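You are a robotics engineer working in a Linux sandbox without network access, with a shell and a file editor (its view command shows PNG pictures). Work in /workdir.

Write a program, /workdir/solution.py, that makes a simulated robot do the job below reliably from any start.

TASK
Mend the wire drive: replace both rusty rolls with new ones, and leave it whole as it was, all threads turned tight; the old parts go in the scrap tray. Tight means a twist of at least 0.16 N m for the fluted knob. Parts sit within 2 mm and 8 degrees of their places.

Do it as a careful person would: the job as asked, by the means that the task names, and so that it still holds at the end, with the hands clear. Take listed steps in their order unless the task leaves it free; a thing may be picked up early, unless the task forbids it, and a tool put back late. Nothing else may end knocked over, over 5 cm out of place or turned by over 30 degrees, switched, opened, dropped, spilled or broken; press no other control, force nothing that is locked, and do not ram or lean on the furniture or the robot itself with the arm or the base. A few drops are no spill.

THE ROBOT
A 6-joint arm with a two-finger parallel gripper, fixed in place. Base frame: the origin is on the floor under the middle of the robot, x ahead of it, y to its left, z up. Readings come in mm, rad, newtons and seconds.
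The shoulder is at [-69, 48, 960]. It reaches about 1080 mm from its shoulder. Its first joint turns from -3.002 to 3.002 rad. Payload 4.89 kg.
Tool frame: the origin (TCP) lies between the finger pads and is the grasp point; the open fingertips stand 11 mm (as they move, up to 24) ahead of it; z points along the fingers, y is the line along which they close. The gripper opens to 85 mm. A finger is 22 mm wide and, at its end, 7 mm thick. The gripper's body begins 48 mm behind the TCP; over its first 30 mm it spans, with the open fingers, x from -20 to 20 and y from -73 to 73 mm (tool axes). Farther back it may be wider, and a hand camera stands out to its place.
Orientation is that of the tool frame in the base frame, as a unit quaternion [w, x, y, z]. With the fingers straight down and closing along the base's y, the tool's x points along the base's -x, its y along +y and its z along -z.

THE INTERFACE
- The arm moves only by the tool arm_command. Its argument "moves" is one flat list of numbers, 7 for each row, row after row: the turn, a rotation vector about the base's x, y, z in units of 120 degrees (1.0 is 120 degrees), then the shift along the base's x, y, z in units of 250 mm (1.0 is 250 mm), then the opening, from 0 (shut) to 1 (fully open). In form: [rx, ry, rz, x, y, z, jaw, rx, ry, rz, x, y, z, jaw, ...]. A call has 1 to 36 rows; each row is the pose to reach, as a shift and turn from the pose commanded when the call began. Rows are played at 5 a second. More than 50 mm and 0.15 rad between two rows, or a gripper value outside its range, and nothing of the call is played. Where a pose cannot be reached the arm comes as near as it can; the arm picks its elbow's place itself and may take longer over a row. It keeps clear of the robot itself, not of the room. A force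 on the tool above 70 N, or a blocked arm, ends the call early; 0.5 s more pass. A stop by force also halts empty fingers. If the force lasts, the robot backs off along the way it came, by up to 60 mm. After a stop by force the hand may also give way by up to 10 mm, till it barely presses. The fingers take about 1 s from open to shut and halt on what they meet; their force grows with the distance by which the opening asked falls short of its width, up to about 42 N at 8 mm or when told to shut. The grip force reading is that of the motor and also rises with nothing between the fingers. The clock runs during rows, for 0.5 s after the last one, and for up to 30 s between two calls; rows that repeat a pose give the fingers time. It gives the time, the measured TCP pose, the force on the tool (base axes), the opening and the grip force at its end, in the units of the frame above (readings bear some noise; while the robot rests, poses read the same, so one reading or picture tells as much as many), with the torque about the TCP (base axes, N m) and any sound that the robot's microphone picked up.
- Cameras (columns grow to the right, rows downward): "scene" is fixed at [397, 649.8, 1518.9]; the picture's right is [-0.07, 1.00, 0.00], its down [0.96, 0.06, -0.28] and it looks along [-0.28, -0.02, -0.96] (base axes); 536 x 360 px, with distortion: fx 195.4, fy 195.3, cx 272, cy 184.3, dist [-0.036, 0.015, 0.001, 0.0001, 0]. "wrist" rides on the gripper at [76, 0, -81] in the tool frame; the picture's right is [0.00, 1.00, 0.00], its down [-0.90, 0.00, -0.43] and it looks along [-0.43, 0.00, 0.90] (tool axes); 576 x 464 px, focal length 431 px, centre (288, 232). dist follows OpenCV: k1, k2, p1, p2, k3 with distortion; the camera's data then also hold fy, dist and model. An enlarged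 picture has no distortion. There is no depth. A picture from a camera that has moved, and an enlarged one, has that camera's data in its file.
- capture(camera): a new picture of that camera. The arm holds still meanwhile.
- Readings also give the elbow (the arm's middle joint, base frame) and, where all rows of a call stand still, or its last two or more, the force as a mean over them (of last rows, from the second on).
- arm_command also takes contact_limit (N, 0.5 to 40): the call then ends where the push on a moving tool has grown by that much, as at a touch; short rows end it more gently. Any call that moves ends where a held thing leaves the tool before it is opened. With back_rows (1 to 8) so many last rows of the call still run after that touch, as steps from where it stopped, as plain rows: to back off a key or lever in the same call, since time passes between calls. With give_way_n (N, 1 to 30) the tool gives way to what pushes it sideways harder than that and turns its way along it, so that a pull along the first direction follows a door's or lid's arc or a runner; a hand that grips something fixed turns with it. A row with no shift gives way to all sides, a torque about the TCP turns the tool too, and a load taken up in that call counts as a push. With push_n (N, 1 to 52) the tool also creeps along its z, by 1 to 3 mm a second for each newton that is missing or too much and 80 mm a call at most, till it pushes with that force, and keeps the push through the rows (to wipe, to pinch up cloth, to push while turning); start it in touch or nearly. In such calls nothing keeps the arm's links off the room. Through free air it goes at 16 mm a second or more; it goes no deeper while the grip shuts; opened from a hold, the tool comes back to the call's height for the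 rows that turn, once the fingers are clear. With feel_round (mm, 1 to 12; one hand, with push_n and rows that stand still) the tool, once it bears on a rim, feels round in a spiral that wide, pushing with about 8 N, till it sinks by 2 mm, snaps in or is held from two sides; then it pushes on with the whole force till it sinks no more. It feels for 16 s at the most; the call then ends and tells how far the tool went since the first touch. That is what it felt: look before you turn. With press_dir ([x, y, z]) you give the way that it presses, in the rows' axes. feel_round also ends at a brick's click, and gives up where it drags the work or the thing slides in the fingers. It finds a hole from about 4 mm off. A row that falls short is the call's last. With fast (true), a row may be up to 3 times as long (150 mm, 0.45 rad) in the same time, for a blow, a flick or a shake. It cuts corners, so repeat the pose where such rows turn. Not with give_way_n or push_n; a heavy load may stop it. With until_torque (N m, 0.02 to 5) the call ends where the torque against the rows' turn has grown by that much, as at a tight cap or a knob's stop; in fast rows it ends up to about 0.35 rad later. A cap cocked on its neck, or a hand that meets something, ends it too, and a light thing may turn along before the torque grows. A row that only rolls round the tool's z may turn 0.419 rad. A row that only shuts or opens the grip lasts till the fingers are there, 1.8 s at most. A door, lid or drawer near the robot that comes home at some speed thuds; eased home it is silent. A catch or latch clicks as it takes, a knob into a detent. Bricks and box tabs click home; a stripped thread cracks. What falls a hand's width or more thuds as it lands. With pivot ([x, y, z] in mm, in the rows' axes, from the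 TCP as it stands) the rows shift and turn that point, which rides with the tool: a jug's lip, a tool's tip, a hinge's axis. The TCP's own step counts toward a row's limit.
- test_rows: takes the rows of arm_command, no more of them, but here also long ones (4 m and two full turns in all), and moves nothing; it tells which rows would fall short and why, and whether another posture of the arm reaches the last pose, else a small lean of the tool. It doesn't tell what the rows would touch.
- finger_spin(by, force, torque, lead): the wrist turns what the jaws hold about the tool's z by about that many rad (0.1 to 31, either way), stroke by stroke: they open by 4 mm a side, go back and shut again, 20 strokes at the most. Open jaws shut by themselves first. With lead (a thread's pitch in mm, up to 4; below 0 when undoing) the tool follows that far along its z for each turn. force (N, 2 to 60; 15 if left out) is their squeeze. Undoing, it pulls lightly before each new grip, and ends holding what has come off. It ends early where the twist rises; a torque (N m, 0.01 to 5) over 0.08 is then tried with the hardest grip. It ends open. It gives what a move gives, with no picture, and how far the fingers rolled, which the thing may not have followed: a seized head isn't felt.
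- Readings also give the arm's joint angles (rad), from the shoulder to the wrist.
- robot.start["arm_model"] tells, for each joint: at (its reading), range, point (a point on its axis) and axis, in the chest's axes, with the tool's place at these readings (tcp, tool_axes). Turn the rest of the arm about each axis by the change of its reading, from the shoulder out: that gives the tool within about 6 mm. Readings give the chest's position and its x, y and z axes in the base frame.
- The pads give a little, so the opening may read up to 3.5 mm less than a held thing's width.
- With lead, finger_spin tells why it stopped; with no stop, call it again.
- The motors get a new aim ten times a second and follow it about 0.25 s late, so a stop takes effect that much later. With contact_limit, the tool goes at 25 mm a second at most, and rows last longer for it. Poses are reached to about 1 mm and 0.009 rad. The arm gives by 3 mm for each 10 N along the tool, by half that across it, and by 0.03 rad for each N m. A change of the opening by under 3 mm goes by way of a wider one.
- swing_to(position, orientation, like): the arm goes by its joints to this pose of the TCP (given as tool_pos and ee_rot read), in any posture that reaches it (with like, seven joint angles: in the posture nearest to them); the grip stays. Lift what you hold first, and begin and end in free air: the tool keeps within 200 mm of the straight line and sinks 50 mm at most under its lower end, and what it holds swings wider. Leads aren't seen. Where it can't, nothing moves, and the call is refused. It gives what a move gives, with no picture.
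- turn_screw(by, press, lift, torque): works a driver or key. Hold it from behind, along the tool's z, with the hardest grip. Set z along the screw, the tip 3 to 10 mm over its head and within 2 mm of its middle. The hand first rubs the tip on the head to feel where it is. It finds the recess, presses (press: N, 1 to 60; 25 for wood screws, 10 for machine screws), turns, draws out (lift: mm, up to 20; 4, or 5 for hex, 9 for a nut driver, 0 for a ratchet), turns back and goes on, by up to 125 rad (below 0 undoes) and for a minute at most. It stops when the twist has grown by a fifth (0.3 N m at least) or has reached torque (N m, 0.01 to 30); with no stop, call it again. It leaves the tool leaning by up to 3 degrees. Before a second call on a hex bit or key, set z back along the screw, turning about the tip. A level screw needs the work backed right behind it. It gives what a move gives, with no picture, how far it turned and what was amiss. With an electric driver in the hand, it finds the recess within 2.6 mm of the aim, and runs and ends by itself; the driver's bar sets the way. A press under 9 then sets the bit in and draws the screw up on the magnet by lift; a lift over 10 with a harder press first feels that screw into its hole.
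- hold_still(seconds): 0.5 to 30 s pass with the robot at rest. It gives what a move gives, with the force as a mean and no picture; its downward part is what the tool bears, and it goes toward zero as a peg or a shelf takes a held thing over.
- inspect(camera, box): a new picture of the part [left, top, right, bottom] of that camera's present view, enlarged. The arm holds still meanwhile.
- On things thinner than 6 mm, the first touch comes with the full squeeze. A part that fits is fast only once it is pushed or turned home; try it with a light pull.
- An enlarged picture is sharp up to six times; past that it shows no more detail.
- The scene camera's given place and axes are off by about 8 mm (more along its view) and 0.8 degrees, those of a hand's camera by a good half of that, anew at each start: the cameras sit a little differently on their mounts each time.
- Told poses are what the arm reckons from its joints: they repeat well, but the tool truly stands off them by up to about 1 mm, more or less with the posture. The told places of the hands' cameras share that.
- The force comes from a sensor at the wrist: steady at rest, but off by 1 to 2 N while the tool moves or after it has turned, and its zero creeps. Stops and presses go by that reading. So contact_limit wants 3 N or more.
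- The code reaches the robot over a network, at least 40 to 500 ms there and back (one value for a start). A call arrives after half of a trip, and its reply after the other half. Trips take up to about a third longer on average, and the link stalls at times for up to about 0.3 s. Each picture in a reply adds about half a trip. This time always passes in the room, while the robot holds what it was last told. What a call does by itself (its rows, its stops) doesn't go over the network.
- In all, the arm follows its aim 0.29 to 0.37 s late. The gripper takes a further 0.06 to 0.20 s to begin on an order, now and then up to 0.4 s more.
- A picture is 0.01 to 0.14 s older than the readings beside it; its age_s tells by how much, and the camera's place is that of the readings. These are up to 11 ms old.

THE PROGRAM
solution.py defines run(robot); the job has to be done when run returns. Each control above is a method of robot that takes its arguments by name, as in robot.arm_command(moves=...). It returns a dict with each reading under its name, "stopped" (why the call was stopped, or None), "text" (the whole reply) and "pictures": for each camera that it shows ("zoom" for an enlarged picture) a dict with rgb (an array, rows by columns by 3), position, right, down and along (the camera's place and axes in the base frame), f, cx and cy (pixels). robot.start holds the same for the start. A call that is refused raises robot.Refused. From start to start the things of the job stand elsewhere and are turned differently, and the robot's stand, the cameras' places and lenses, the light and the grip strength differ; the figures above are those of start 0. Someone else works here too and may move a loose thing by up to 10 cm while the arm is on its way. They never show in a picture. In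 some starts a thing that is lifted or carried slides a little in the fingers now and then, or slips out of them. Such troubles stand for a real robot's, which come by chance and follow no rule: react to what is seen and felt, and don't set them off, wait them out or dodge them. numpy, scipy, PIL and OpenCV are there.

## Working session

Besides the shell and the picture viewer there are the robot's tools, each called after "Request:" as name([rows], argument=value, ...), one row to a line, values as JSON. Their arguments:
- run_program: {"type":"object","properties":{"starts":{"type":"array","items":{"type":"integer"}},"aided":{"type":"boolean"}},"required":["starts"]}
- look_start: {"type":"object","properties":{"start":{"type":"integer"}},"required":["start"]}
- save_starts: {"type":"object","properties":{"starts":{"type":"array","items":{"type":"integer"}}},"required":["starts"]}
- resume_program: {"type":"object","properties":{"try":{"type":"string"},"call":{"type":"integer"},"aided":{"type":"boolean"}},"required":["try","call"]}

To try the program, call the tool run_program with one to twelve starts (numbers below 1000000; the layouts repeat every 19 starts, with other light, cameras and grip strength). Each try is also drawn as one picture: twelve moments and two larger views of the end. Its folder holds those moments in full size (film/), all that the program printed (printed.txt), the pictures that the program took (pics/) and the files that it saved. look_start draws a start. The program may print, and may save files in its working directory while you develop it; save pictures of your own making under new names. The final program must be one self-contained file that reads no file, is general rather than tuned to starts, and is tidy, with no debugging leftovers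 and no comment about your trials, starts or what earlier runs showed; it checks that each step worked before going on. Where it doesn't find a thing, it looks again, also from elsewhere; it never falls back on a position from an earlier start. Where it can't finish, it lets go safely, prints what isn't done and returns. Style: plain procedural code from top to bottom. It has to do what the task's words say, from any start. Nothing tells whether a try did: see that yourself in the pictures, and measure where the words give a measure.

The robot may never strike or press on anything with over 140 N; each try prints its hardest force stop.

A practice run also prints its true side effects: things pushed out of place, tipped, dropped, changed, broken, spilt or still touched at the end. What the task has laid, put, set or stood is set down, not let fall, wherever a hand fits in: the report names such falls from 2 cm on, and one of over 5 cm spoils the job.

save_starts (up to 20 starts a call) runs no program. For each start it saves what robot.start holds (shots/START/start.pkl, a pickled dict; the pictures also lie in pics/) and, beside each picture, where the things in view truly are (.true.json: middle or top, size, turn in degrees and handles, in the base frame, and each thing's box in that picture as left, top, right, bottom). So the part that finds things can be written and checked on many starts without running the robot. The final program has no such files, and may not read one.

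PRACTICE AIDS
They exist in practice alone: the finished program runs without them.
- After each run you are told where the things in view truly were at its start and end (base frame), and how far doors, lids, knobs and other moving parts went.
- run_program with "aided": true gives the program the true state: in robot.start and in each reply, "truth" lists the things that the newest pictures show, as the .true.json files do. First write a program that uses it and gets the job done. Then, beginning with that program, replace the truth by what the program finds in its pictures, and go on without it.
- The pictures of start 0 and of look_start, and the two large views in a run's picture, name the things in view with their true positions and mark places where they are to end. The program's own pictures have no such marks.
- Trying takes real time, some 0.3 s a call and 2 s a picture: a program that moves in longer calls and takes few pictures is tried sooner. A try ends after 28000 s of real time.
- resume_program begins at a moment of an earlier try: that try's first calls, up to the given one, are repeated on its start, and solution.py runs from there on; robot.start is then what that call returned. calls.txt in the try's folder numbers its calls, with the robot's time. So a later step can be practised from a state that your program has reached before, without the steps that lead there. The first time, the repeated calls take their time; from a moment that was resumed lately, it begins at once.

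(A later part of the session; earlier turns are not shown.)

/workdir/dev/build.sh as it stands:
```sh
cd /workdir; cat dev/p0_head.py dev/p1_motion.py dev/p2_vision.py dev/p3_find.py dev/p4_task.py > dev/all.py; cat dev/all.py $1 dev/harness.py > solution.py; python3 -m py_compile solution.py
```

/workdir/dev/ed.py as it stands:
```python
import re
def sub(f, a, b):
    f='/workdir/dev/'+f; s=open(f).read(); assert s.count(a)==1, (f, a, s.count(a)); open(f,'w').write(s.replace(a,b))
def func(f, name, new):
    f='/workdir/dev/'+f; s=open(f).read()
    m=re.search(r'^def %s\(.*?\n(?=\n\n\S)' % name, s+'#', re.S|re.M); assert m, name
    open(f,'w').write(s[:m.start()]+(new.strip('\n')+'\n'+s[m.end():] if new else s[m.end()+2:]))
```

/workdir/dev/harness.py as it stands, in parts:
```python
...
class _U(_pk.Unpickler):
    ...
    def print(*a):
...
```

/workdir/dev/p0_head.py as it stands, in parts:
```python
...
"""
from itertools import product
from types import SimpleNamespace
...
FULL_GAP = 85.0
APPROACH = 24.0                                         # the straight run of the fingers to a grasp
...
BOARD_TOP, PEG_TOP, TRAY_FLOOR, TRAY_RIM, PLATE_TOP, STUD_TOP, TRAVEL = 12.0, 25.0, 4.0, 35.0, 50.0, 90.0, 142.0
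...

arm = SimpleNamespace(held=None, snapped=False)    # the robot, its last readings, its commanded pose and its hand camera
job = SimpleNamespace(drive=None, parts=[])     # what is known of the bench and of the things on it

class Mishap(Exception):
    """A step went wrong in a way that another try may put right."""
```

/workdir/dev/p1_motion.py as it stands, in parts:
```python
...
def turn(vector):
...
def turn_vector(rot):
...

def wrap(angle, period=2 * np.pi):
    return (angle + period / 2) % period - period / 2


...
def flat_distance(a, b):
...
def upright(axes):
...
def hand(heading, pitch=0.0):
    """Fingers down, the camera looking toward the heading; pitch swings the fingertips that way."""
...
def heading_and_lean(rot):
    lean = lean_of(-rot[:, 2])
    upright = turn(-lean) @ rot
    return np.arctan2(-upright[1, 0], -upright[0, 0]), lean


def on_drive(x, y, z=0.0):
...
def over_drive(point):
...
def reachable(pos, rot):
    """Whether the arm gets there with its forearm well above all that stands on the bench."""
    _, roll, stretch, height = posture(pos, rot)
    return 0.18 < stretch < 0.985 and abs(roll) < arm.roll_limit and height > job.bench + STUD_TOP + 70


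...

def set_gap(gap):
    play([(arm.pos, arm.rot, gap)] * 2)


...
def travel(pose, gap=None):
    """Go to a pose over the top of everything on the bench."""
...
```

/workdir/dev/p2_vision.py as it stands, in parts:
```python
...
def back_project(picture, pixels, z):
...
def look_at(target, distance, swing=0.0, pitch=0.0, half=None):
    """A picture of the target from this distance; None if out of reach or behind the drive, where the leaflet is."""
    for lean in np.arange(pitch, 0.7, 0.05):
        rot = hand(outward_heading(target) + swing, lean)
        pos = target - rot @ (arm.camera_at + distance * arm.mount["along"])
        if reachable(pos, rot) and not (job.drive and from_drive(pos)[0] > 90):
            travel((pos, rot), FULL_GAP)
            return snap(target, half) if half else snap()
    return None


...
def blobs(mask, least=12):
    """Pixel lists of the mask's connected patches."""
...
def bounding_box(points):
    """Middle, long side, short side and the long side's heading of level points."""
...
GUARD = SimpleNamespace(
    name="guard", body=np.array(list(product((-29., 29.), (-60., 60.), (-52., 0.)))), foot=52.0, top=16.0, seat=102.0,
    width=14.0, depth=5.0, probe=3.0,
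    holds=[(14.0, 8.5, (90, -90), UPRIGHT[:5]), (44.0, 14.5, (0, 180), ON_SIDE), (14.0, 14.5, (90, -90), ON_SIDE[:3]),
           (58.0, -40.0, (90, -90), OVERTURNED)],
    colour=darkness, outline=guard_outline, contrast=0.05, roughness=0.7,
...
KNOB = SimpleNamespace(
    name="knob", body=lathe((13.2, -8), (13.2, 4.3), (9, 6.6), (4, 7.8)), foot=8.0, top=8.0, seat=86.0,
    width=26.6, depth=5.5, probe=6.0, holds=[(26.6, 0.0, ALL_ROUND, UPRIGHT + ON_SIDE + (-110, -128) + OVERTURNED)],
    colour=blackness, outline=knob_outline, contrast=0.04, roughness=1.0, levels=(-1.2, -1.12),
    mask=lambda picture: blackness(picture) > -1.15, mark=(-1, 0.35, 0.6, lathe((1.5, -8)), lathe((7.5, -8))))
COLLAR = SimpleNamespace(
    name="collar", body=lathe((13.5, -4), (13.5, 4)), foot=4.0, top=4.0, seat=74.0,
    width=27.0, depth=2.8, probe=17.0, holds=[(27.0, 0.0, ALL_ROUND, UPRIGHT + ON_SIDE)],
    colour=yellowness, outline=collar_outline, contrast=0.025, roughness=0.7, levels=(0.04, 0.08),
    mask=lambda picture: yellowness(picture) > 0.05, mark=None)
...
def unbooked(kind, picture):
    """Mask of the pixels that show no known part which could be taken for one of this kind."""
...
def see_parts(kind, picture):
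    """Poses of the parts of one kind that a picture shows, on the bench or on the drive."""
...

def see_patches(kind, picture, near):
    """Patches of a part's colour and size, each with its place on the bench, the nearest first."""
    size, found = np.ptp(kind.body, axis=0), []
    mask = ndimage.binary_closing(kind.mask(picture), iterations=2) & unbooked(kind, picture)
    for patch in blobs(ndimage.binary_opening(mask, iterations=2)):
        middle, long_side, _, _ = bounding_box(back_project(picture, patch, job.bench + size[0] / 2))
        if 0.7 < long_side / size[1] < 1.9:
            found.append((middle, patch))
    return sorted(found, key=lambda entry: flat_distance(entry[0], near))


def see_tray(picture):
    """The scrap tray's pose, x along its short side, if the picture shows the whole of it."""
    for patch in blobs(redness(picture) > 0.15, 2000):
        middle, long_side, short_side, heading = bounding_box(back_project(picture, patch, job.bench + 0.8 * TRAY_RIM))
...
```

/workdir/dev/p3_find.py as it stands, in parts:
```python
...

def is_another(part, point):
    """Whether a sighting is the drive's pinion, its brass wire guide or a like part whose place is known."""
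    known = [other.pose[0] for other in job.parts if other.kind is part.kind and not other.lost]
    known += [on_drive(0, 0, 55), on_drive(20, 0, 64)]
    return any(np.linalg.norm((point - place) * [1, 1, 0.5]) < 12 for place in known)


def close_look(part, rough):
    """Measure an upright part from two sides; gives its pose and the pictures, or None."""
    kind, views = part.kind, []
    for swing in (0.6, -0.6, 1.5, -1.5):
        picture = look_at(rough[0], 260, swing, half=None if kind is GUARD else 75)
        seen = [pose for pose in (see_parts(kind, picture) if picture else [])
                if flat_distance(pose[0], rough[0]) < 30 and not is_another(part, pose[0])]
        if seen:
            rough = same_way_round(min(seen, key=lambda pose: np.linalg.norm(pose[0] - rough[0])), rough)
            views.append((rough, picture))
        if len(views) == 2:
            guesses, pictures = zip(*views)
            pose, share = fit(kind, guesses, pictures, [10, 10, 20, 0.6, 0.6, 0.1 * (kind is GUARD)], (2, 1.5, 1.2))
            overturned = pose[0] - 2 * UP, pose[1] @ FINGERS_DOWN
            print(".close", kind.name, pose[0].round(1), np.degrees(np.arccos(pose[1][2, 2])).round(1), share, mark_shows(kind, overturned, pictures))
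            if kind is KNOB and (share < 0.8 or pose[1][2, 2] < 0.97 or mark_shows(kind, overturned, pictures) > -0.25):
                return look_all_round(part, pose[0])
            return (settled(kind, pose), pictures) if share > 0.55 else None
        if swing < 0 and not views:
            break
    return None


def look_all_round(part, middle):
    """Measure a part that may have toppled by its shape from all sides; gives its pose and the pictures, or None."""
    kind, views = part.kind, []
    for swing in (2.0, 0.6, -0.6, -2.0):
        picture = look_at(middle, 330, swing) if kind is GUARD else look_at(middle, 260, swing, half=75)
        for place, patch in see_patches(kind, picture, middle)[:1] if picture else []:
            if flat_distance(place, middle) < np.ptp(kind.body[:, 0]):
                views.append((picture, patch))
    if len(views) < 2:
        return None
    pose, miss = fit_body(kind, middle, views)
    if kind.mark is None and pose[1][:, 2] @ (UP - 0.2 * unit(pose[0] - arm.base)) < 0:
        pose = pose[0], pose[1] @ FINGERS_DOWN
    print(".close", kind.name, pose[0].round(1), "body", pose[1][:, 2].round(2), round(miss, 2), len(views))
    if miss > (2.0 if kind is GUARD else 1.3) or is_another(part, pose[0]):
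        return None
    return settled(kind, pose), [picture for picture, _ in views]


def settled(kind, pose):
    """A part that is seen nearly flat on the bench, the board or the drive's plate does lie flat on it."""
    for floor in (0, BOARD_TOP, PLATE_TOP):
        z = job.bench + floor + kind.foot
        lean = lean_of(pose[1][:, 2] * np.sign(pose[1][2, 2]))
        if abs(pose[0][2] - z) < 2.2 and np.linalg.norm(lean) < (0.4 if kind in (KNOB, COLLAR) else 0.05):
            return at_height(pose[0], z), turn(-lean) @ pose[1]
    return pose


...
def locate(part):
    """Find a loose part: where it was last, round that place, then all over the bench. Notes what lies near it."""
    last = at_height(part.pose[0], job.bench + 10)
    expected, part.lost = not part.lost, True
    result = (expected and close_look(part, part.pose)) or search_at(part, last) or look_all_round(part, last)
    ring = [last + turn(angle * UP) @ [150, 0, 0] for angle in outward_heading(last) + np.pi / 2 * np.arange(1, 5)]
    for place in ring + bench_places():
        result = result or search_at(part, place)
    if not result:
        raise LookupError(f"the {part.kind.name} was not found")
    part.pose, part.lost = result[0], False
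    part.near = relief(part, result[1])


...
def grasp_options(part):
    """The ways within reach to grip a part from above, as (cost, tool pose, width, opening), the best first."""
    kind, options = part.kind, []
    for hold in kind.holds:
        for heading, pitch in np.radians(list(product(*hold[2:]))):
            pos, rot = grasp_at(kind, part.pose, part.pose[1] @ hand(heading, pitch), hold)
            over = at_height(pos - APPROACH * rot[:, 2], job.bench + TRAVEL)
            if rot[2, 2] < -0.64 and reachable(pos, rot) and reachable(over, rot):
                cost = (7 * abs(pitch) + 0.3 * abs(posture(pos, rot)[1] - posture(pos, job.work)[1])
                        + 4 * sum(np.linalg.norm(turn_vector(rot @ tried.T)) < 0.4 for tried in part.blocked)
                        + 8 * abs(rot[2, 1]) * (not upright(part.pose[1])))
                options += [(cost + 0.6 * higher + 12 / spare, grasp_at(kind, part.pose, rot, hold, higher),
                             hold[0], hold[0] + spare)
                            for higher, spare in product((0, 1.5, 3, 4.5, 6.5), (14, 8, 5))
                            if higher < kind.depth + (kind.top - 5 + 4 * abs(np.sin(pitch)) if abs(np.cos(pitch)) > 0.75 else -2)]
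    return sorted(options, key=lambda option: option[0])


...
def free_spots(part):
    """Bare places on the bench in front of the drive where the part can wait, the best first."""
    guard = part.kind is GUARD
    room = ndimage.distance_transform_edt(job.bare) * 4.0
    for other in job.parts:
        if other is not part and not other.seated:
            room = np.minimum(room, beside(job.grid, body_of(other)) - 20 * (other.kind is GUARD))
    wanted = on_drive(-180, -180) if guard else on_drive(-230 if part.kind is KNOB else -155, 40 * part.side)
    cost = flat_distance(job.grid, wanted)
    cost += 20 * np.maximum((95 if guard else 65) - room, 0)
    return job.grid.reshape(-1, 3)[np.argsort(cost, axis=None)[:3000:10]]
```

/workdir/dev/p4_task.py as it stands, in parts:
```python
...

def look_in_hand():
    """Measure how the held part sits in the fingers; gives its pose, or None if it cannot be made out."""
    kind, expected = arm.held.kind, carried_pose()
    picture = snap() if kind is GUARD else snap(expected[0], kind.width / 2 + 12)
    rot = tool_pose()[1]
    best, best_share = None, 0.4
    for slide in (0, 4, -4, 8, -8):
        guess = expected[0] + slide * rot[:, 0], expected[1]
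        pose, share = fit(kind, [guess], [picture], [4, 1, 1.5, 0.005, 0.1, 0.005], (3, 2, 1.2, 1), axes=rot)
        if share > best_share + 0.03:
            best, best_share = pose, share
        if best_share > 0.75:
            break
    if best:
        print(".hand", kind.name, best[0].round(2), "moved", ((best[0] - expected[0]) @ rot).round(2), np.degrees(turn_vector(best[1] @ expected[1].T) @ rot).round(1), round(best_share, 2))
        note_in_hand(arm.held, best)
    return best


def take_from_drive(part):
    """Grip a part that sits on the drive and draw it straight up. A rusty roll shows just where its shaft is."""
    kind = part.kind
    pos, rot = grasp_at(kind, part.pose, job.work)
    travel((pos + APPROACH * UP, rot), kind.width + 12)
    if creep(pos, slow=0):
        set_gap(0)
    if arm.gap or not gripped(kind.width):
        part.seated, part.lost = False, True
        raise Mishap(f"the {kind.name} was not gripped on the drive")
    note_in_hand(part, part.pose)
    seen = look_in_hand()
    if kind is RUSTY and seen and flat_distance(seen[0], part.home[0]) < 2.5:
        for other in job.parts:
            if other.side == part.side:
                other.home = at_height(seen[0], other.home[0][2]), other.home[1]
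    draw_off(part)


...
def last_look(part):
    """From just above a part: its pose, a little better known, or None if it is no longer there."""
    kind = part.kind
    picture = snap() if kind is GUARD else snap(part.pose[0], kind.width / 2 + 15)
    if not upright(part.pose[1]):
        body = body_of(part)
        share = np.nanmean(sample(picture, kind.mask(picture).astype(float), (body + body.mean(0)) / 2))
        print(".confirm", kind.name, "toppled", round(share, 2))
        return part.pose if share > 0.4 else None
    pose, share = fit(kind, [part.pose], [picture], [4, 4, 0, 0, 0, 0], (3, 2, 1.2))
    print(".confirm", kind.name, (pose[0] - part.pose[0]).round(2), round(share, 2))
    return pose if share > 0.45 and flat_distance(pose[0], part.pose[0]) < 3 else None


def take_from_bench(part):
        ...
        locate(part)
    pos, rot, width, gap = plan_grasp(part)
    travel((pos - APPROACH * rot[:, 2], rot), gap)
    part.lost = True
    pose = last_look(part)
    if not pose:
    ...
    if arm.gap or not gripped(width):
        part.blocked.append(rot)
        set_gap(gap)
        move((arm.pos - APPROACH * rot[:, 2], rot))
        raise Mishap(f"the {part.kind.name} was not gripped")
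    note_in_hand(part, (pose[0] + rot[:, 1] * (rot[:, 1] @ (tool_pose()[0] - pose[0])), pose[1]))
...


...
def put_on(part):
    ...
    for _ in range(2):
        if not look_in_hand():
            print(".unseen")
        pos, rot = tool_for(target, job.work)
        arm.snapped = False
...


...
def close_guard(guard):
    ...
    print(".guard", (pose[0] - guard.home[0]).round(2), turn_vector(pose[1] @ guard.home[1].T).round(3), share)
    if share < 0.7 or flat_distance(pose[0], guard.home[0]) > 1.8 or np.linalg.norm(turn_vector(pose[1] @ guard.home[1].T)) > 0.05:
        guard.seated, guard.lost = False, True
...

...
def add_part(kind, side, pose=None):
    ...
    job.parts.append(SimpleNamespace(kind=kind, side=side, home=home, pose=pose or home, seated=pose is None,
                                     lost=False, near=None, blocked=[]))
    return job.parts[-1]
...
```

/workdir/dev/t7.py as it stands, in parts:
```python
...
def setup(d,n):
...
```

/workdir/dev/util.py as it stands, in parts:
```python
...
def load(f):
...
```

```bash
cd /workdir/dev && python3 - <<'E'
from ed import *
func('p2_vision.py','see_patches','''
def see_patches(kind, picture, near):
    """Patches of a part's colour and size, each with its place on the bench or the drive, the nearest first."""
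    size, found = np.ptp(kind.body, axis=0), []
    mask = ndimage.binary_closing(kind.mask(picture), iterations=2) & unbooked(kind, picture)
    thin = 3.5 * picture["f"] / np.linalg.norm(picture["position"] - near) if kind is KNOB else 2
    core = ndimage.distance_transform_edt(mask) > thin
    for patch in blobs(mask & (ndimage.distance_transform_edt(~core) <= thin + 1)):
        high, low = (bounding_box(back_project(picture, patch, job.bench + z + size[0] / 2)) for z in (PLATE_TOP, 0))
        middle, long_side, _, _ = high if over_drive(high[0]) else low
        if 0.7 < long_side / size[1] < 1.9:
            found.append((middle, patch))
    return sorted(found, key=lambda entry: flat_distance(entry[0], near))
''')
sub('p2_vision.py','''3.5 * picture["f"] / np.linalg.norm(picture["position"] - near)''','''3.2 * picture["f"] / (picture["position"][2] - job.bench)''')
sub('p2_vision.py','''            travel((pos, rot), FULL_GAP)
            return snap''','''            with suppress(Mishap):
                travel((pos, rot), FULL_GAP)
            return snap''')
sub('p0_head.py','from itertools','from contextlib import suppress\nfrom itertools')
sub('p1_motion.py','abs(roll) < arm.roll_limit and','abs(roll) < arm.roll_limit + 0.12 and')
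sub('p3_find.py','''        if abs(pose[0][2] - z) < 2.2 and np.linalg.norm(lean) < (0.4 if kind in (KNOB, COLLAR) else 0.05):''','''        if abs(pose[0][2] - z) < 3.5 and np.linalg.norm(lean) < (0.4 if kind in (KNOB, COLLAR) else 0.05):''')
sub('p3_find.py','-230 if part.kind is KNOB else -155','-210 if part.kind is KNOB else -140')
sub('p4_task.py','(body + body.mean(0)) / 2','0.8 * body + 0.2 * body.mean(0)')
sub('p4_task.py','part.pose if share > 0.4 else','part.pose if share > 0.3 else')
sub('p4_task.py','''    travel((pos - APPROACH * rot[:, 2], rot), gap)
    part.lost = True
''','''    part.blocked.append(rot)
    travel((pos - APPROACH * rot[:, 2], rot), gap)
    part.lost = True
''')
sub('p4_task.py','''        part.blocked.append(rot)
        set_gap(gap)''','''        set_gap(gap)''')
sub('p4_task.py','''    part.lost = False
    lift_clear''','''    part.lost, part.blocked = False, []
    lift_clear''')
E
sed -i 's/part\.blocked/part.tried/g; s/blocked=\[\]/tried=[]/; s/for tried in part.tried/for old in part.tried/; s/rot @ tried.T/rot @ old.T/' p3_find.py p4_task.py; bash build.sh; python3 t7.py ../runs/02[345]* | grep -v "few views" | sed 's/array//; s/err//' | awk '/FALSE/{f=f" "$(NF-1)":"$4; next} {print} END{print "false:",f}'; cat > t9.py <<'E'
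from t7 import *
for s in (2,12):
    d='/workdir/runs/025_start%d'%s
    L=open(d+'/log.txt').read().split('# .drop knob')[-1].split('\n'); n=[int(l.split()[0]) for l in L if 'PIC' in l][0]
    setup(d,n); p=load(d+'/v%03d.pkl'%n); part=[q for q in job.parts if q.lost][0]
    print([q[0].round(0) for q in see_parts(KNOB,p)], [m.round(0) for m,_ in see_patches(KNOB,p,part.pose[0])], [t['centre'] for t in p['truth'] if 'knob' in t['name']])
E
python3 t9.py
```

```text
_start0 138 knob 3 q 0.37 ('', ([ 2., -0.,  1.]), 'tilt 13/11')
_start1 239 rusty roll 3 q 2.08 ('', ([ 5., -2., -6.]), 'tilt 87/60')
start10 476 knob 4 q 0.16 ('', ([ 1.,  1., -2.]), 'tilt 177/180')
start10 499 knob 4 q 0.25 ('', ([ 0., -0., -1.]), 'tilt 89/90')
start12 565 guard 4 q 0.68 ('', ([ 2., -2., -0.]), 'tilt 142/142')
start12 587 guard 4 q 0.91 ('', ([ 2., -1., -1.]), 'tilt 91/90')
_start3 33 guard 4 q 0.73 ('', ([ 1.,  1., -2.]), 'tilt 92/90')
_start5 48 guard 4 q 0.74 ('', ([ 1.,  0., -2.]), 'tilt 91/90')
_start6 206 rusty roll 3 q 0.80 ('', ([ 0., -0., -1.]), 'tilt 90/92')
_start8 147 collar 4 q 0.81 ('', ([-1.,  0.,  0.]), 'tilt 89/90')
_start9 119 knob 4 q 0.27 ('', ([ 0.,  1., -0.]), 'tilt 90/90')
_start1 245 rusty roll 3 q 4.04 ('', ([ 1., -1., -1.]), 'tilt 94/13')
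start13 95 knob 4 q 0.21 ('', ([ 1., -1., -1.]), 'tilt 177/180')
start13 117 knob 4 q 0.35 ('', ([-1., -0., -1.]), 'tilt 88/90')
start15 147 collar 4 q 0.51 ('', ([ 0.,  1., -0.]), 'tilt 89/90')
start17 483 guard 4 q 0.69 ('', ([-0.,  0., -1.]), 'tilt 143/142')
start17 505 guard 4 q 1.23 ('', ([-0.,  0., -2.]), 'tilt 91/90')
_start2 384 knob 3 q 0.42 ('', ([-0., -0.,  0.]), 'tilt 175/180')
start10 33 guard 4 q 0.68 ('', ([-0.,  0., -1.]), 'tilt 89/90')
start18 337 knob 4 q 0.20 ('', ([ 2.,  0., -1.]), 'tilt 176/180')
start18 359 knob 4 q 0.30 ('', ([ 1., -0., -0.]), 'tilt 90/90')
start18 383 knob 4 q 0.21 ('', ([ 2.,  1., -1.]), 'tilt 178/180')
start18 610 guard 4 q 0.46 ('', ([ 1.,  2., -2.]), 'tilt 1/0')
_start6 231 collar 3 q 0.30 ('', ([ 0., -1.,  1.]), 'tilt 43/39')
_start6 665 guard 4 q 0.90 ('', ([ 0., -0., -1.]), 'tilt 89/90')
false:  4.14:roll 3.61:3 9.36:2 2.83:2 0.93:4 1.76:2 2.15:2 4.52:3 1.65:3
[] [array([589., 371., 803.]), array([589., 322., 803.]), array([555., 273., 803.]), array([639., 371., 803.]), array([547., 591., 753.])] [[548.0, 269.0, 804.0], [358.0, 283.0, 748.0]]
[array([329., 590., 779.]), array([492., 509., 784.])] [array([329., 589., 803.]), array([329., 646., 803.])] [[137.0, 507.0, 748.0], [326.0, 588.0, 798.0]]
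```

```bash
cd /workdir/dev && python3 - <<'E'
from ed import *
func('p3_find.py','is_another','''
def is_another(part, point):
    """Whether a sighting is a like part, the drive's pinion or brass wire guide, or what has twice misled the hand."""
    known = [other.pose[0] for other in job.parts if other.kind is part.kind and not other.lost]
    known += [on_drive(0, 0, 55), on_drive(20, 0, 64)]
    return sum(np.linalg.norm((point - place) * [1, 1, 0.5]) < 12 for place in 2 * known + part.doubted) >= 2
''')
sub('p3_find.py','''    if not result:
        raise LookupError(f"the {part.kind.name} was not found")
''','''    if not result:
        trouble, part.doubted = Mishap if part.doubted else LookupError, []
        raise trouble(f"the {part.kind.name} was not found")
''')
sub('p3_find.py','''    kind, views = part.kind, []
    for swing in (2.0, 0.6, -0.6, -2.0):
        picture = look_at(middle, 330, swing) if kind is GUARD else look_at(middle, 260, swing, half=75)
        for place, patch in see_patches(kind, picture, middle)[:1] if picture else []:
            if flat_distance(place, middle) < np.ptp(kind.body[:, 0]):
                views.append((picture, patch))
    if len(views) < 2:
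''','''    kind = part.kind
    distance, half = (330, None) if kind is GUARD else (260, 75)
    pictures = list(filter(None, [look_at(middle, distance, swing, half=half) for swing in (2.0, 0.6, -0.6, -2.0)]))
    views = [(picture, patch) for picture in pictures for place, patch in see_patches(kind, picture, middle)[:1]
             if flat_distance(place, middle) < np.ptp(kind.body[:, 0])]
    if len(views) < max(len(pictures) - 1, 2):
''')
sub('p3_find.py','return settled(kind, pose), [picture for picture, _ in views]','return settled(kind, pose), pictures')
sub('p4_task.py','''    part.tried.append(rot)
''','''    part.tried.append(rot)
    part.doubted.append(part.pose[0])
''')
sub('p4_task.py','part.lost, part.tried = False, []','part.lost, part.tried, part.doubted = False, [], []')
sub('p4_task.py','tried=[]))','tried=[], doubted=[]))')
E
bash build.sh
```

```text
(no output)
```

Request:
run_program(starts=[100,101,102,103,104,105,106,107,108,109,110,111], aided=true)

```text
start 100: the program ran to its end; ended at 879 s after 432 calls; force stops 0; side effects: none; picture: runs/026_start100/film.png
truly, at the start (base frame, mm): new roll middle [519.0, 600.0, 746.0], turned 21.0 degrees; new roll middle [619.0, 586.0, 760.0], turned -96.0 degrees; roll guard middle [635.0, 370.0, 824.0], turned -90.0 degrees; roll scrap top [640.0, 140.0, 744.0], turned -90.0 degrees
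truly, at the end (base frame, mm): new roll middle [634.0, 402.0, 804.0], turned 29.0 degrees; brass collar middle [635.0, 402.0, 814.0], turned -91.0 degrees; fluted knob middle [635.0, 402.0, 826.0], turned -50.0 degrees; roll guard middle [635.0, 370.0, 824.0], turned -90.0 degrees; rusty roll middle [663.0, 156.0, 750.0], turned -180.0 degrees; rusty roll middle [620.0, 127.0, 750.0], turned -180.0 degrees; roll scrap top [640.0, 140.0, 744.0], turned -90.0 degrees; scrap tray middle [640.0, 140.0, 757.0], turned -90.0 degrees; leaflet middle [952.0, 268.0, 873.0], turned -79.0 degrees; green roll board middle [720.0, 657.0, 752.0], turned -89.0 degrees
Trying again: the knob is no longer where it was.
Done: both rolls are new, the knobs are tight and the guard is back on.
real 784 s, cpu 10 s

start 101: the program ran to its end; ended at 817 s after 412 calls; force stops 0; side effects: none; picture: runs/026_start101/film.png
truly, at the start (base frame, mm): new roll middle [493.0, -322.0, 746.0], turned 56.0 degrees; new roll middle [614.0, -107.0, 761.0], turned -35.0 degrees; roll guard middle [585.0, -280.0, 824.0], turned -90.0 degrees; roll scrap top [590.0, -510.0, 744.0], turned -90.0 degrees; green roll board middle [604.0, -41.0, 752.0], turned -102.0 degrees
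truly, at the end (base frame, mm): new roll middle [585.0, -312.0, 804.0], turned -23.0 degrees; brass collar middle [585.0, -248.0, 814.0], turned -91.0 degrees; new roll middle [585.0, -248.0, 804.0], turned -114.0 degrees; brass collar middle [585.0, -312.0, 814.0], turned -91.0 degrees; fluted knob middle [585.0, -248.0, 826.0], turned 164.0 degrees; fluted knob middle [585.0, -312.0, 826.0], turned 171.0 degrees; roll guard middle [585.0, -280.0, 824.0], turned -90.0 degrees; rusty roll middle [613.0, -496.0, 750.0], turned 0.0 degrees; rusty roll middle [569.0, -523.0, 750.0], turned 0.0 degrees; roll scrap top [590.0, -510.0, 744.0], turned -90.0 degrees; scrap tray middle [590.0, -510.0, 757.0], turned -90.0 degrees; green roll board middle [604.0, -41.0, 752.0], turned -102.0 degrees; leaflet middle [892.0, -312.0, 873.0], turned -103.0 degrees
Done: both rolls are new, the knobs are tight and the guard is back on.
real 685 s, cpu 10 s

start 102: the program ran to its end; ended at 825 s after 420 calls; force stops 0; side effects: none; picture: runs/026_start102/film.png
truly, at the start (base frame, mm): new roll middle [515.0, 511.0, 761.0], turned -10.0 degrees; new roll middle [398.0, 620.0, 758.0], turned -105.0 degrees; roll guard middle [535.0, 370.0, 824.0], turned -90.0 degrees; roll scrap top [540.0, 140.0, 744.0], turned -90.0 degrees; scrap tray middle [540.0, 140.0, 757.0], turned -90.0 degrees
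truly, at the end (base frame, mm): brass collar middle [535.0, 402.0, 814.0], turned -92.0 degrees; new roll middle [535.0, 402.0, 804.0], turned -95.0 degrees; fluted knob middle [535.0, 402.0, 826.0], turned -82.0 degrees; roll guard middle [535.0, 370.0, 824.0], turned -89.0 degrees; rusty roll middle [564.0, 154.0, 750.0], turned -180.0 degrees; rusty roll middle [520.0, 126.0, 750.0], turned 180.0 degrees; roll scrap top [540.0, 140.0, 744.0], turned -90.0 degrees; scrap tray middle [540.0, 140.0, 757.0], turned -90.0 degrees; green roll board middle [499.0, 606.0, 752.0], turned -69.0 degrees; leaflet middle [869.0, 435.0, 873.0], turned -84.0 degrees
Done: both rolls are new, the knobs are tight and the guard is back on.
real 730 s, cpu 9 s

start 103: the program ran to its end; ended at 899 s after 438 calls; force stops 0; side effects: none; picture: runs/026_start103/film.png
truly, at the start (base frame, mm): new roll middle [584.0, 808.0, 758.0], turned 26.0 degrees; new roll middle [560.0, 733.0, 758.0], turned -77.0 degrees; roll guard middle [635.0, 470.0, 824.0], turned -90.0 degrees; roll scrap top [640.0, 240.0, 744.0], turned -90.0 degrees
truly, at the end (base frame, mm): new roll middle [635.0, 502.0, 804.0], turned 25.0 degrees; brass collar middle [635.0, 502.0, 814.0], turned -91.0 degrees; fluted knob middle [635.0, 502.0, 826.0], turned -110.0 degrees; roll guard middle [635.0, 470.0, 824.0], turned -90.0 degrees; rusty roll middle [663.0, 255.0, 750.0], turned 111.0 degrees; rusty roll middle [618.0, 227.0, 750.0], turned 175.0 degrees; roll scrap top [640.0, 240.0, 744.0], turned -90.0 degrees; scrap tray middle [640.0, 240.0, 757.0], turned -90.0 degrees; green roll board middle [665.0, 711.0, 752.0], turned -88.0 degrees; leaflet middle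 [951.0, 497.0, 873.0], turned -88.0 degrees
Trying again: the rusty roll left the fingers.
Done: both rolls are new, the knobs are tight and the guard is back on.
real 786 s, cpu 11 s

start 104: the program ran to its end; ended at 931 s after 420 calls; force stops 0; side effects: none; picture: runs/026_start104/film.png
truly, at the start (base frame, mm): new roll middle [699.0, -78.0, 746.0], turned 32.0 degrees; new roll middle [743.0, 9.0, 746.0], turned -3.0 degrees; roll guard middle [711.0, -188.0, 824.0], turned -135.0 degrees; rusty roll middle [688.0, -210.0, 804.0], turned -135.0 degrees; roll scrap top [551.0, -354.0, 744.0], turned -135.0 degrees; scrap tray middle [551.0, -354.0, 757.0], turned -135.0 degrees
truly, at the end (base frame, mm): brass collar middle [733.0, -165.0, 814.0], turned -137.0 degrees; new roll middle [734.0, -165.0, 804.0], turned 22.0 degrees; fluted knob middle [733.0, -165.0, 826.0], turned -131.0 degrees; roll guard middle [711.0, -188.0, 824.0], turned -135.0 degrees; rusty roll middle [579.0, -360.0, 750.0], turned 135.0 degrees; rusty roll middle [528.0, -349.0, 750.0], turned 135.0 degrees; roll scrap top [551.0, -354.0, 744.0], turned -135.0 degrees; scrap tray middle [551.0, -354.0, 757.0], turned -135.0 degrees; green roll board middle [919.0, -57.0, 752.0], turned -135.0 degrees; leaflet middle [978.0, -430.0, 873.0], turned -132.0 degrees
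Done: both rolls are new, the knobs are tight and the guard is back on.
real 799 s, cpu 9 s

start 105: the program ran to its end; ended at 860 s after 425 calls; force stops 0; side effects: none; picture: runs/026_start105/film.png
truly, at the start (base frame, mm): new roll middle [525.0, 559.0, 759.0], turned -54.0 degrees; new roll middle [432.0, 671.0, 746.0], turned 160.0 degrees; roll guard middle [535.0, 420.0, 824.0], turned -90.0 degrees; roll scrap top [540.0, 190.0, 744.0], turned -90.0 degrees
truly, at the end (base frame, mm): brass collar middle [535.0, 452.0, 814.0], turned -91.0 degrees; new roll middle [535.0, 452.0, 804.0], turned 170.0 degrees; fluted knob middle [535.0, 452.0, 826.0], turned -80.0 degrees; roll guard middle [535.0, 420.0, 824.0], turned -89.0 degrees; rusty roll middle [564.0, 203.0, 750.0], turned -180.0 degrees; rusty roll middle [520.0, 174.0, 750.0], turned 180.0 degrees; roll scrap top [540.0, 190.0, 744.0], turned -90.0 degrees; scrap tray middle [540.0, 190.0, 757.0], turned -90.0 degrees; green roll board middle [612.0, 650.0, 752.0], turned -78.0 degrees; leaflet middle [915.0, 324.0, 873.0], turned -90.0 degrees
Done: both rolls are new, the knobs are tight and the guard is back on.
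real 752 s, cpu 11 s

start 106: the program ran to its end; ended at 830 s after 416 calls; force stops 0; side effects: none; picture: runs/026_start106/film.png
truly, at the start (base frame, mm): new roll middle [428.0, 488.0, 746.0], turned -46.0 degrees; new roll middle [471.0, 628.0, 746.0], turned 10.0 degrees; roll guard middle [535.0, 370.0, 824.0], turned -90.0 degrees; roll scrap top [540.0, 140.0, 744.0], turned -90.0 degrees; scrap tray middle [540.0, 140.0, 757.0], turned -90.0 degrees
truly, at the end (base frame, mm): new roll middle [535.0, 402.0, 804.0], turned 13.0 degrees; brass collar middle [535.0, 402.0, 814.0], turned -92.0 degrees; fluted knob middle [535.0, 402.0, 826.0], turned -80.0 degrees; roll guard middle [535.0, 370.0, 824.0], turned -90.0 degrees; scrap tray middle [540.0, 140.0, 757.0], turned -90.0 degrees; green roll board middle [602.0, 615.0, 752.0], turned -92.0 degrees; leaflet middle [870.0, 443.0, 873.0], turned -95.0 degrees
Done: both rolls are new, the knobs are tight and the guard is back on.
real 701 s, cpu 10 s

start 107: the program ran to its end; ended at 955 s after 431 calls; force stops 0; side effects: none; picture: runs/026_start107/film.png
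truly, at the start (base frame, mm): new roll middle [251.0, 592.0, 746.0], turned 31.0 degrees; new roll middle [69.0, 750.0, 746.0], turned 11.0 degrees; roll guard middle [329.0, 640.0, 824.0], turned -45.0 degrees; roll scrap top [495.0, 481.0, 744.0], turned -45.0 degrees; scrap tray middle [495.0, 481.0, 757.0], turned -45.0 degrees
truly, at the end (base frame, mm): brass collar middle [306.0, 662.0, 814.0], turned -42.0 degrees; new roll middle [306.0, 663.0, 804.0], turned 35.0 degrees; fluted knob middle [306.0, 663.0, 826.0], turned -20.0 degrees; roll guard middle [329.0, 640.0, 824.0], turned -45.0 degrees; rusty roll middle [503.0, 507.0, 750.0], turned -135.0 degrees; rusty roll middle [491.0, 457.0, 750.0], turned -135.0 degrees; roll scrap top [495.0, 481.0, 744.0], turned -45.0 degrees; scrap tray middle [495.0, 481.0, 757.0], turned -45.0 degrees; green roll board middle [199.0, 848.0, 752.0], turned -45.0 degrees; leaflet middle [632.0, 786.0, 873.0], turned -50.0 degrees
Trying again: the collar left the fingers.
Done: both rolls are new, the knobs are tight and the guard is back on.
real 825 s, cpu 10 s

start 108: the program ran to its end; ended at 912 s after 424 calls; force stops 0; side effects: none; picture: runs/026_start108/film.png
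truly, at the start (base frame, mm): new roll middle [636.0, -8.0, 746.0], turned 38.0 degrees; new roll middle [830.0, 2.0, 758.0], turned 8.0 degrees; roll guard middle [735.0, -230.0, 824.0], turned -90.0 degrees; rusty roll middle [735.0, -198.0, 804.0], turned -90.0 degrees; rusty roll middle [735.0, -262.0, 804.0], turned -90.0 degrees; roll scrap top [740.0, -460.0, 744.0], turned -90.0 degrees; green roll board middle [798.0, 53.0, 752.0], turned -90.0 degrees
truly, at the end (base frame, mm): new roll middle [735.0, -262.0, 804.0], turned -2.0 degrees; brass collar middle [735.0, -198.0, 814.0], turned -91.0 degrees; new roll middle [735.0, -198.0, 804.0], turned 77.0 degrees; brass collar middle [735.0, -262.0, 814.0], turned -91.0 degrees; fluted knob middle [735.0, -198.0, 826.0], turned 145.0 degrees; fluted knob middle [735.0, -262.0, 826.0], turned 148.0 degrees; roll guard middle [735.0, -230.0, 824.0], turned -90.0 degrees; rusty roll middle [763.0, -445.0, 750.0], turned 0.0 degrees; rusty roll middle [719.0, -473.0, 750.0], turned 0.0 degrees; roll scrap top [740.0, -460.0, 744.0], turned -90.0 degrees; scrap tray middle [740.0, -460.0, 757.0], turned -90.0 degrees; leaflet middle [1068.0, -235.0, 873.0], turned -86.0 degrees; green roll board middle [798.0, 53.0, 752.0], turned -90.0 degrees
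Done: both rolls are new, the knobs are tight and the guard is back on.
real 745 s, cpu 10 s

start 109: the program ran to its end; ended at 915 s after 426 calls; force stops 0; side effects: none; picture: runs/026_start109/film.png
truly, at the start (base frame, mm): new roll middle [481.0, 518.0, 753.0], turned 131.0 degrees; new roll middle [496.0, 582.0, 753.0], turned -112.0 degrees; roll guard middle [535.0, 320.0, 824.0], turned -90.0 degrees; rusty roll middle [535.0, 288.0, 804.0], turned -90.0 degrees; roll scrap top [540.0, 90.0, 744.0], turned -90.0 degrees; scrap tray middle [540.0, 90.0, 757.0], turned -90.0 degrees; leaflet middle [905.0, 308.0, 873.0], turned -91.0 degrees
truly, at the end (base frame, mm): brass collar middle [535.0, 352.0, 814.0], turned -91.0 degrees; new roll middle [535.0, 352.0, 804.0], turned -63.0 degrees; fluted knob middle [535.0, 352.0, 826.0], turned -80.0 degrees; roll guard middle [535.0, 320.0, 824.0], turned -90.0 degrees; rusty roll middle [562.0, 105.0, 750.0], turned -180.0 degrees; rusty roll middle [518.0, 77.0, 750.0], turned -180.0 degrees; roll scrap top [540.0, 90.0, 744.0], turned -90.0 degrees; green roll board middle [610.0, 529.0, 752.0], turned -103.0 degrees; scrap tray middle [540.0, 90.0, 757.0], turned -90.0 degrees; leaflet middle [905.0, 308.0, 873.0], turned -91.0 degrees
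Trying again: the new roll is no longer where it was.
Done: both rolls are new, the knobs are tight and the guard is back on.
real 792 s, cpu 10 s

start 110: the program ran to its end; ended at 895 s after 412 calls; force stops 0; side effects: none; picture: runs/026_start110/film.png
truly, at the start (base frame, mm): new roll middle [536.0, 760.0, 746.0], turned -165.0 degrees; new roll middle [570.0, 642.0, 746.0], turned -2.0 degrees; roll guard middle [635.0, 470.0, 824.0], turned -90.0 degrees; rusty roll middle [635.0, 438.0, 804.0], turned -90.0 degrees; roll scrap top [640.0, 240.0, 744.0], turned -90.0 degrees; scrap tray middle [640.0, 240.0, 757.0], turned -90.0 degrees
truly, at the end (base frame, mm): new roll middle [635.0, 502.0, 804.0], turned -156.0 degrees; brass collar middle [635.0, 502.0, 814.0], turned -91.0 degrees; fluted knob middle [635.0, 502.0, 826.0], turned -84.0 degrees; roll guard middle [635.0, 470.0, 824.0], turned -90.0 degrees; rusty roll middle [663.0, 254.0, 750.0], turned -179.0 degrees; rusty roll middle [619.0, 227.0, 750.0], turned -180.0 degrees; roll scrap top [640.0, 240.0, 744.0], turned -90.0 degrees; scrap tray middle [640.0, 240.0, 757.0], turned -90.0 degrees; green roll board middle [709.0, 724.0, 752.0], turned -95.0 degrees; leaflet middle [958.0, 492.0, 873.0], turned -85.0 degrees
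Done: both rolls are new, the knobs are tight and the guard is back on.
real 782 s, cpu 9 s

start 111: the program ran to its end; ended at 856 s after 414 calls; force stops 0; side effects: none; picture: runs/026_start111/film.png
truly, at the start (base frame, mm): new roll middle [624.0, 663.0, 758.0], turned -130.0 degrees; new roll middle [483.0, 515.0, 746.0], turned 48.0 degrees; roll guard middle [585.0, 370.0, 824.0], turned -90.0 degrees; roll scrap top [590.0, 140.0, 744.0], turned -90.0 degrees; scrap tray middle [590.0, 140.0, 757.0], turned -90.0 degrees
truly, at the end (base frame, mm): new roll middle [585.0, 402.0, 804.0], turned -109.0 degrees; brass collar middle [585.0, 402.0, 814.0], turned -92.0 degrees; fluted knob middle [585.0, 402.0, 826.0], turned -82.0 degrees; roll guard middle [585.0, 370.0, 824.0], turned -90.0 degrees; rusty roll middle [613.0, 154.0, 750.0], turned 169.0 degrees; rusty roll middle [568.0, 126.0, 750.0], turned -180.0 degrees; roll scrap top [590.0, 140.0, 744.0], turned -90.0 degrees; scrap tray middle [590.0, 140.0, 757.0], turned -90.0 degrees; green roll board middle [660.0, 586.0, 752.0], turned -92.0 degrees; leaflet middle [897.0, 360.0, 873.0], turned -89.0 degrees
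Done: both rolls are new, the knobs are tight and the guard is back on.
real 723 s, cpu 10 s
```

```bash
cd /workdir/dev && grep -h "unseen" ../runs/02[1-6]*/log.txt | wc -l; python3 - <<'E'
from ed import *
sub('p4_task.py','''        if not look_in_hand():
            print(".unseen")
''','''        look_in_hand()
''')
sub('p0_head.py','''    """A step went wrong in a way that another try may put right."""
''','''    """A step went wrong in a way that another try may put right."""


class Stuck(Exception):
    """The job cannot go on."""
''')
sub('p0_head.py','''arm = SimpleNamespace(held=None, snapped=False)    # the robot, its last readings, its commanded pose and its hand camera
job = SimpleNamespace(drive=None, parts=[])     # what''','''arm = SimpleNamespace(held=None, snapped=False)     # the robot, its last readings, its commanded pose, its hand camera
job = SimpleNamespace(drive=None, parts=[])         # what''')
sub('p4_task.py','''    if share < 0.7 or flat_distance(pose[0], guard.home[0]) > 1.8 or np.linalg.norm(turn_vector(pose[1] @ guard.home[1].T)) > 0.05:''','''    if share < 0.7 or flat_distance(pose[0], guard.home[0]) > 1.8 or angle_between(pose[1], guard.home[1]) > 0.05:''')
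sub('p3_find.py','np.linalg.norm(turn_vector(rot @ old.T)) < 0.4','angle_between(rot, old) < 0.4')
sub('p1_motion.py','''def wrap(''','''def angle_between(rot, other):
    return np.linalg.norm(turn_vector(rot @ other.T))


def wrap(''')
sub('p1_motion.py','''    upright = turn(-lean) @ rot
    return np.arctan2(-upright[1, 0], -upright[0, 0]), lean''','''    plumb = turn(-lean) @ rot
    return np.arctan2(-plumb[1, 0], -plumb[0, 0]), lean''')
E
sed -i 's/LookupError/Stuck/g' p?_*.py
cat > final.sh <<'E'
cd /workdir; cat dev/p0_head.py dev/p1_motion.py dev/p2_vision.py dev/p3_find.py dev/p4_task.py | grep -vE '^\s*(print\("\.|note = )' > solution.py
python3 - <<'P'
import ast,re,collections
s=open('/workdir/solution.py').read(); t=ast.parse(s)
for i,l in enumerate(s.split('\n'),1):
    if len(l)>120 or l!=l.rstrip(): print('long',i,len(l),l.strip()[:60])
c=collections.Counter(re.findall(r'[A-Za-z_]\w*',s))
for n in ast.walk(t):
    if isinstance(n,ast.FunctionDef):
        if c[n.name]<2: print('unused',n.name)
        st={m.id for m in ast.walk(n) if isinstance(m,ast.Name) and isinstance(m.ctx,ast.Store)}|{a.arg for a in n.args.args}
        ld={m.id for m in ast.walk(n) if isinstance(m,ast.Name) and isinstance(m.ctx,ast.Load)}
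        if st-ld-{'_'}: print('unused local',n.name,st-ld)
    if isinstance(n,ast.Name) and n.id.isupper() and c[n.id]<2: print('unused',n.id)
print(len(s.split('\n')),'lines', 'triple blank' if '\n\n\n\n' in s else '')
P
E
bash final.sh
```

```text
0
long 535 121 for heading, lean in product(np.arange(8) * np.pi / 4, np.ra
long 962 130 if higher < kind.depth + (kind.top - 5 + 4 * abs(np.sin(pitc
1427 lines 
```

```bash
cd /workdir && cat dev/final.sh && awk 'length>120{print FILENAME": "FNR": "$0}' dev/p*.py; grep -n "for heading, lean in product" -B6 -A8 dev/p2_vision.py; grep -n "if higher < kind.depth" -B10 -A8 dev/p3_find.py
```

```text
cd /workdir; cat dev/p0_head.py dev/p1_motion.py dev/p2_vision.py dev/p3_find.py dev/p4_task.py | grep -vE '^\s*(print\("\.|note = )' > solution.py
python3 - <<'P'
import ast,re,collections
s=open('/workdir/solution.py').read(); t=ast.parse(s)
for i,l in enumerate(s.split('\n'),1):
    if len(l)>120 or l!=l.rstrip(): print('long',i,len(l),l.strip()[:60])
c=collections.Counter(re.findall(r'[A-Za-z_]\w*',s))
for n in ast.walk(t):
    if isinstance(n,ast.FunctionDef):
        if c[n.name]<2: print('unused',n.name)
        st={m.id for m in ast.walk(n) if isinstance(m,ast.Name) and isinstance(m.ctx,ast.Store)}|{a.arg for a in n.args.args}
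        ld={m.id for m in ast.walk(n) if isinstance(m,ast.Name) and isinstance(m.ctx,ast.Load)}
        if st-ld-{'_'}: print('unused local',n.name,st-ld)
    if isinstance(n,ast.Name) and n.id.isupper() and c[n.id]<2: print('unused',n.id)
print(len(s.split('\n')),'lines', 'triple blank' if '\n\n\n\n' in s else '')
P
dev/p2_vision.py: 254:     for heading, lean in product(np.arange(8) * np.pi / 4, np.radians([[0, 0, 0], [90, 0, 0], [0, 90, 0], [0, 180, 0]])):
dev/p3_find.py: 109:             print(".close", kind.name, pose[0].round(1), np.degrees(np.arccos(pose[1][2, 2])).round(1), share, mark_shows(kind, overturned, pictures))
dev/p3_find.py: 286:                             if higher < kind.depth + (kind.top - 5 + 4 * abs(np.sin(pitch)) if abs(np.cos(pitch)) > 0.75 else -2)]
dev/p4_task.py: 32:         print(".hand", kind.name, best[0].round(2), "moved", ((best[0] - expected[0]) @ rot).round(2), np.degrees(turn_vector(best[1] @ expected[1].T) @ rot).round(1), round(best_share, 2))
248-        place, axes = camera_of(picture)
249-        rim = sight_lines(picture, cv2.convexHull(patch.astype(np.int32)))
250-        normals.append(axes @ unit(direction - ((rim @ direction).max() + 0.5 / picture["f"]) * UP))
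251-        offsets.append(normals[-1] @ place)
252-    normals, centre = np.array(normals).T, kind.body.mean(0)
253-    fits = []
254:    for heading, lean in product(np.arange(8) * np.pi / 4, np.radians([[0, 0, 0], [90, 0, 0], [0, 90, 0], [0, 180, 0]])):
255-        def pose_of(x):
256-            rot = turn(x[3:] / 30) @ turn(heading * UP) @ turn(lean)
257-            return middle + x[:3] - rot @ centre, rot
258-
259-        def misses(x):
260-            pos, rot = pose_of(x)
261-            return np.r_[((pos + kind.body @ rot.T) @ normals).max(0) - offsets, 0.01 * x]
262-
276-        for heading, pitch in np.radians(list(product(*hold[2:]))):
277-            pos, rot = grasp_at(kind, part.pose, part.pose[1] @ hand(heading, pitch), hold)
278-            over = at_height(pos - APPROACH * rot[:, 2], job.bench + TRAVEL)
279-            if rot[2, 2] < -0.64 and reachable(pos, rot) and reachable(over, rot):
280-                cost = (7 * abs(pitch) + 0.3 * abs(posture(pos, rot)[1] - posture(pos, job.work)[1])
281-                        + 4 * sum(angle_between(rot, old) < 0.4 for old in part.tried)
282-                        + 8 * abs(rot[2, 1]) * (not upright(part.pose[1])))
283-                options += [(cost + 0.6 * higher + 12 / spare, grasp_at(kind, part.pose, rot, hold, higher),
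284-                             hold[0], hold[0] + spare)
285-                            for higher, spare in product((0, 1.5, 3, 4.5, 6.5), (14, 8, 5))
286:                            if higher < kind.depth + (kind.top - 5 + 4 * abs(np.sin(pitch)) if abs(np.cos(pitch)) > 0.75 else -2)]
287-    return sorted(options, key=lambda option: option[0])
288-
289-
290-def plan_grasp(part):
291-    """The grasp (tool pose, width and opening) that has room and holds the part best."""
292-    centre, tall = part.pose[0], known_obstacles(part)
293-    tall = tall[(flat_distance(tall, centre) > 12) & (flat_distance(tall, centre) < 200)]
294-    points, above = np.vstack([tall, part.near]), tall[tall[:, 2] > body_of(part)[:, 2].max() + 6]
```

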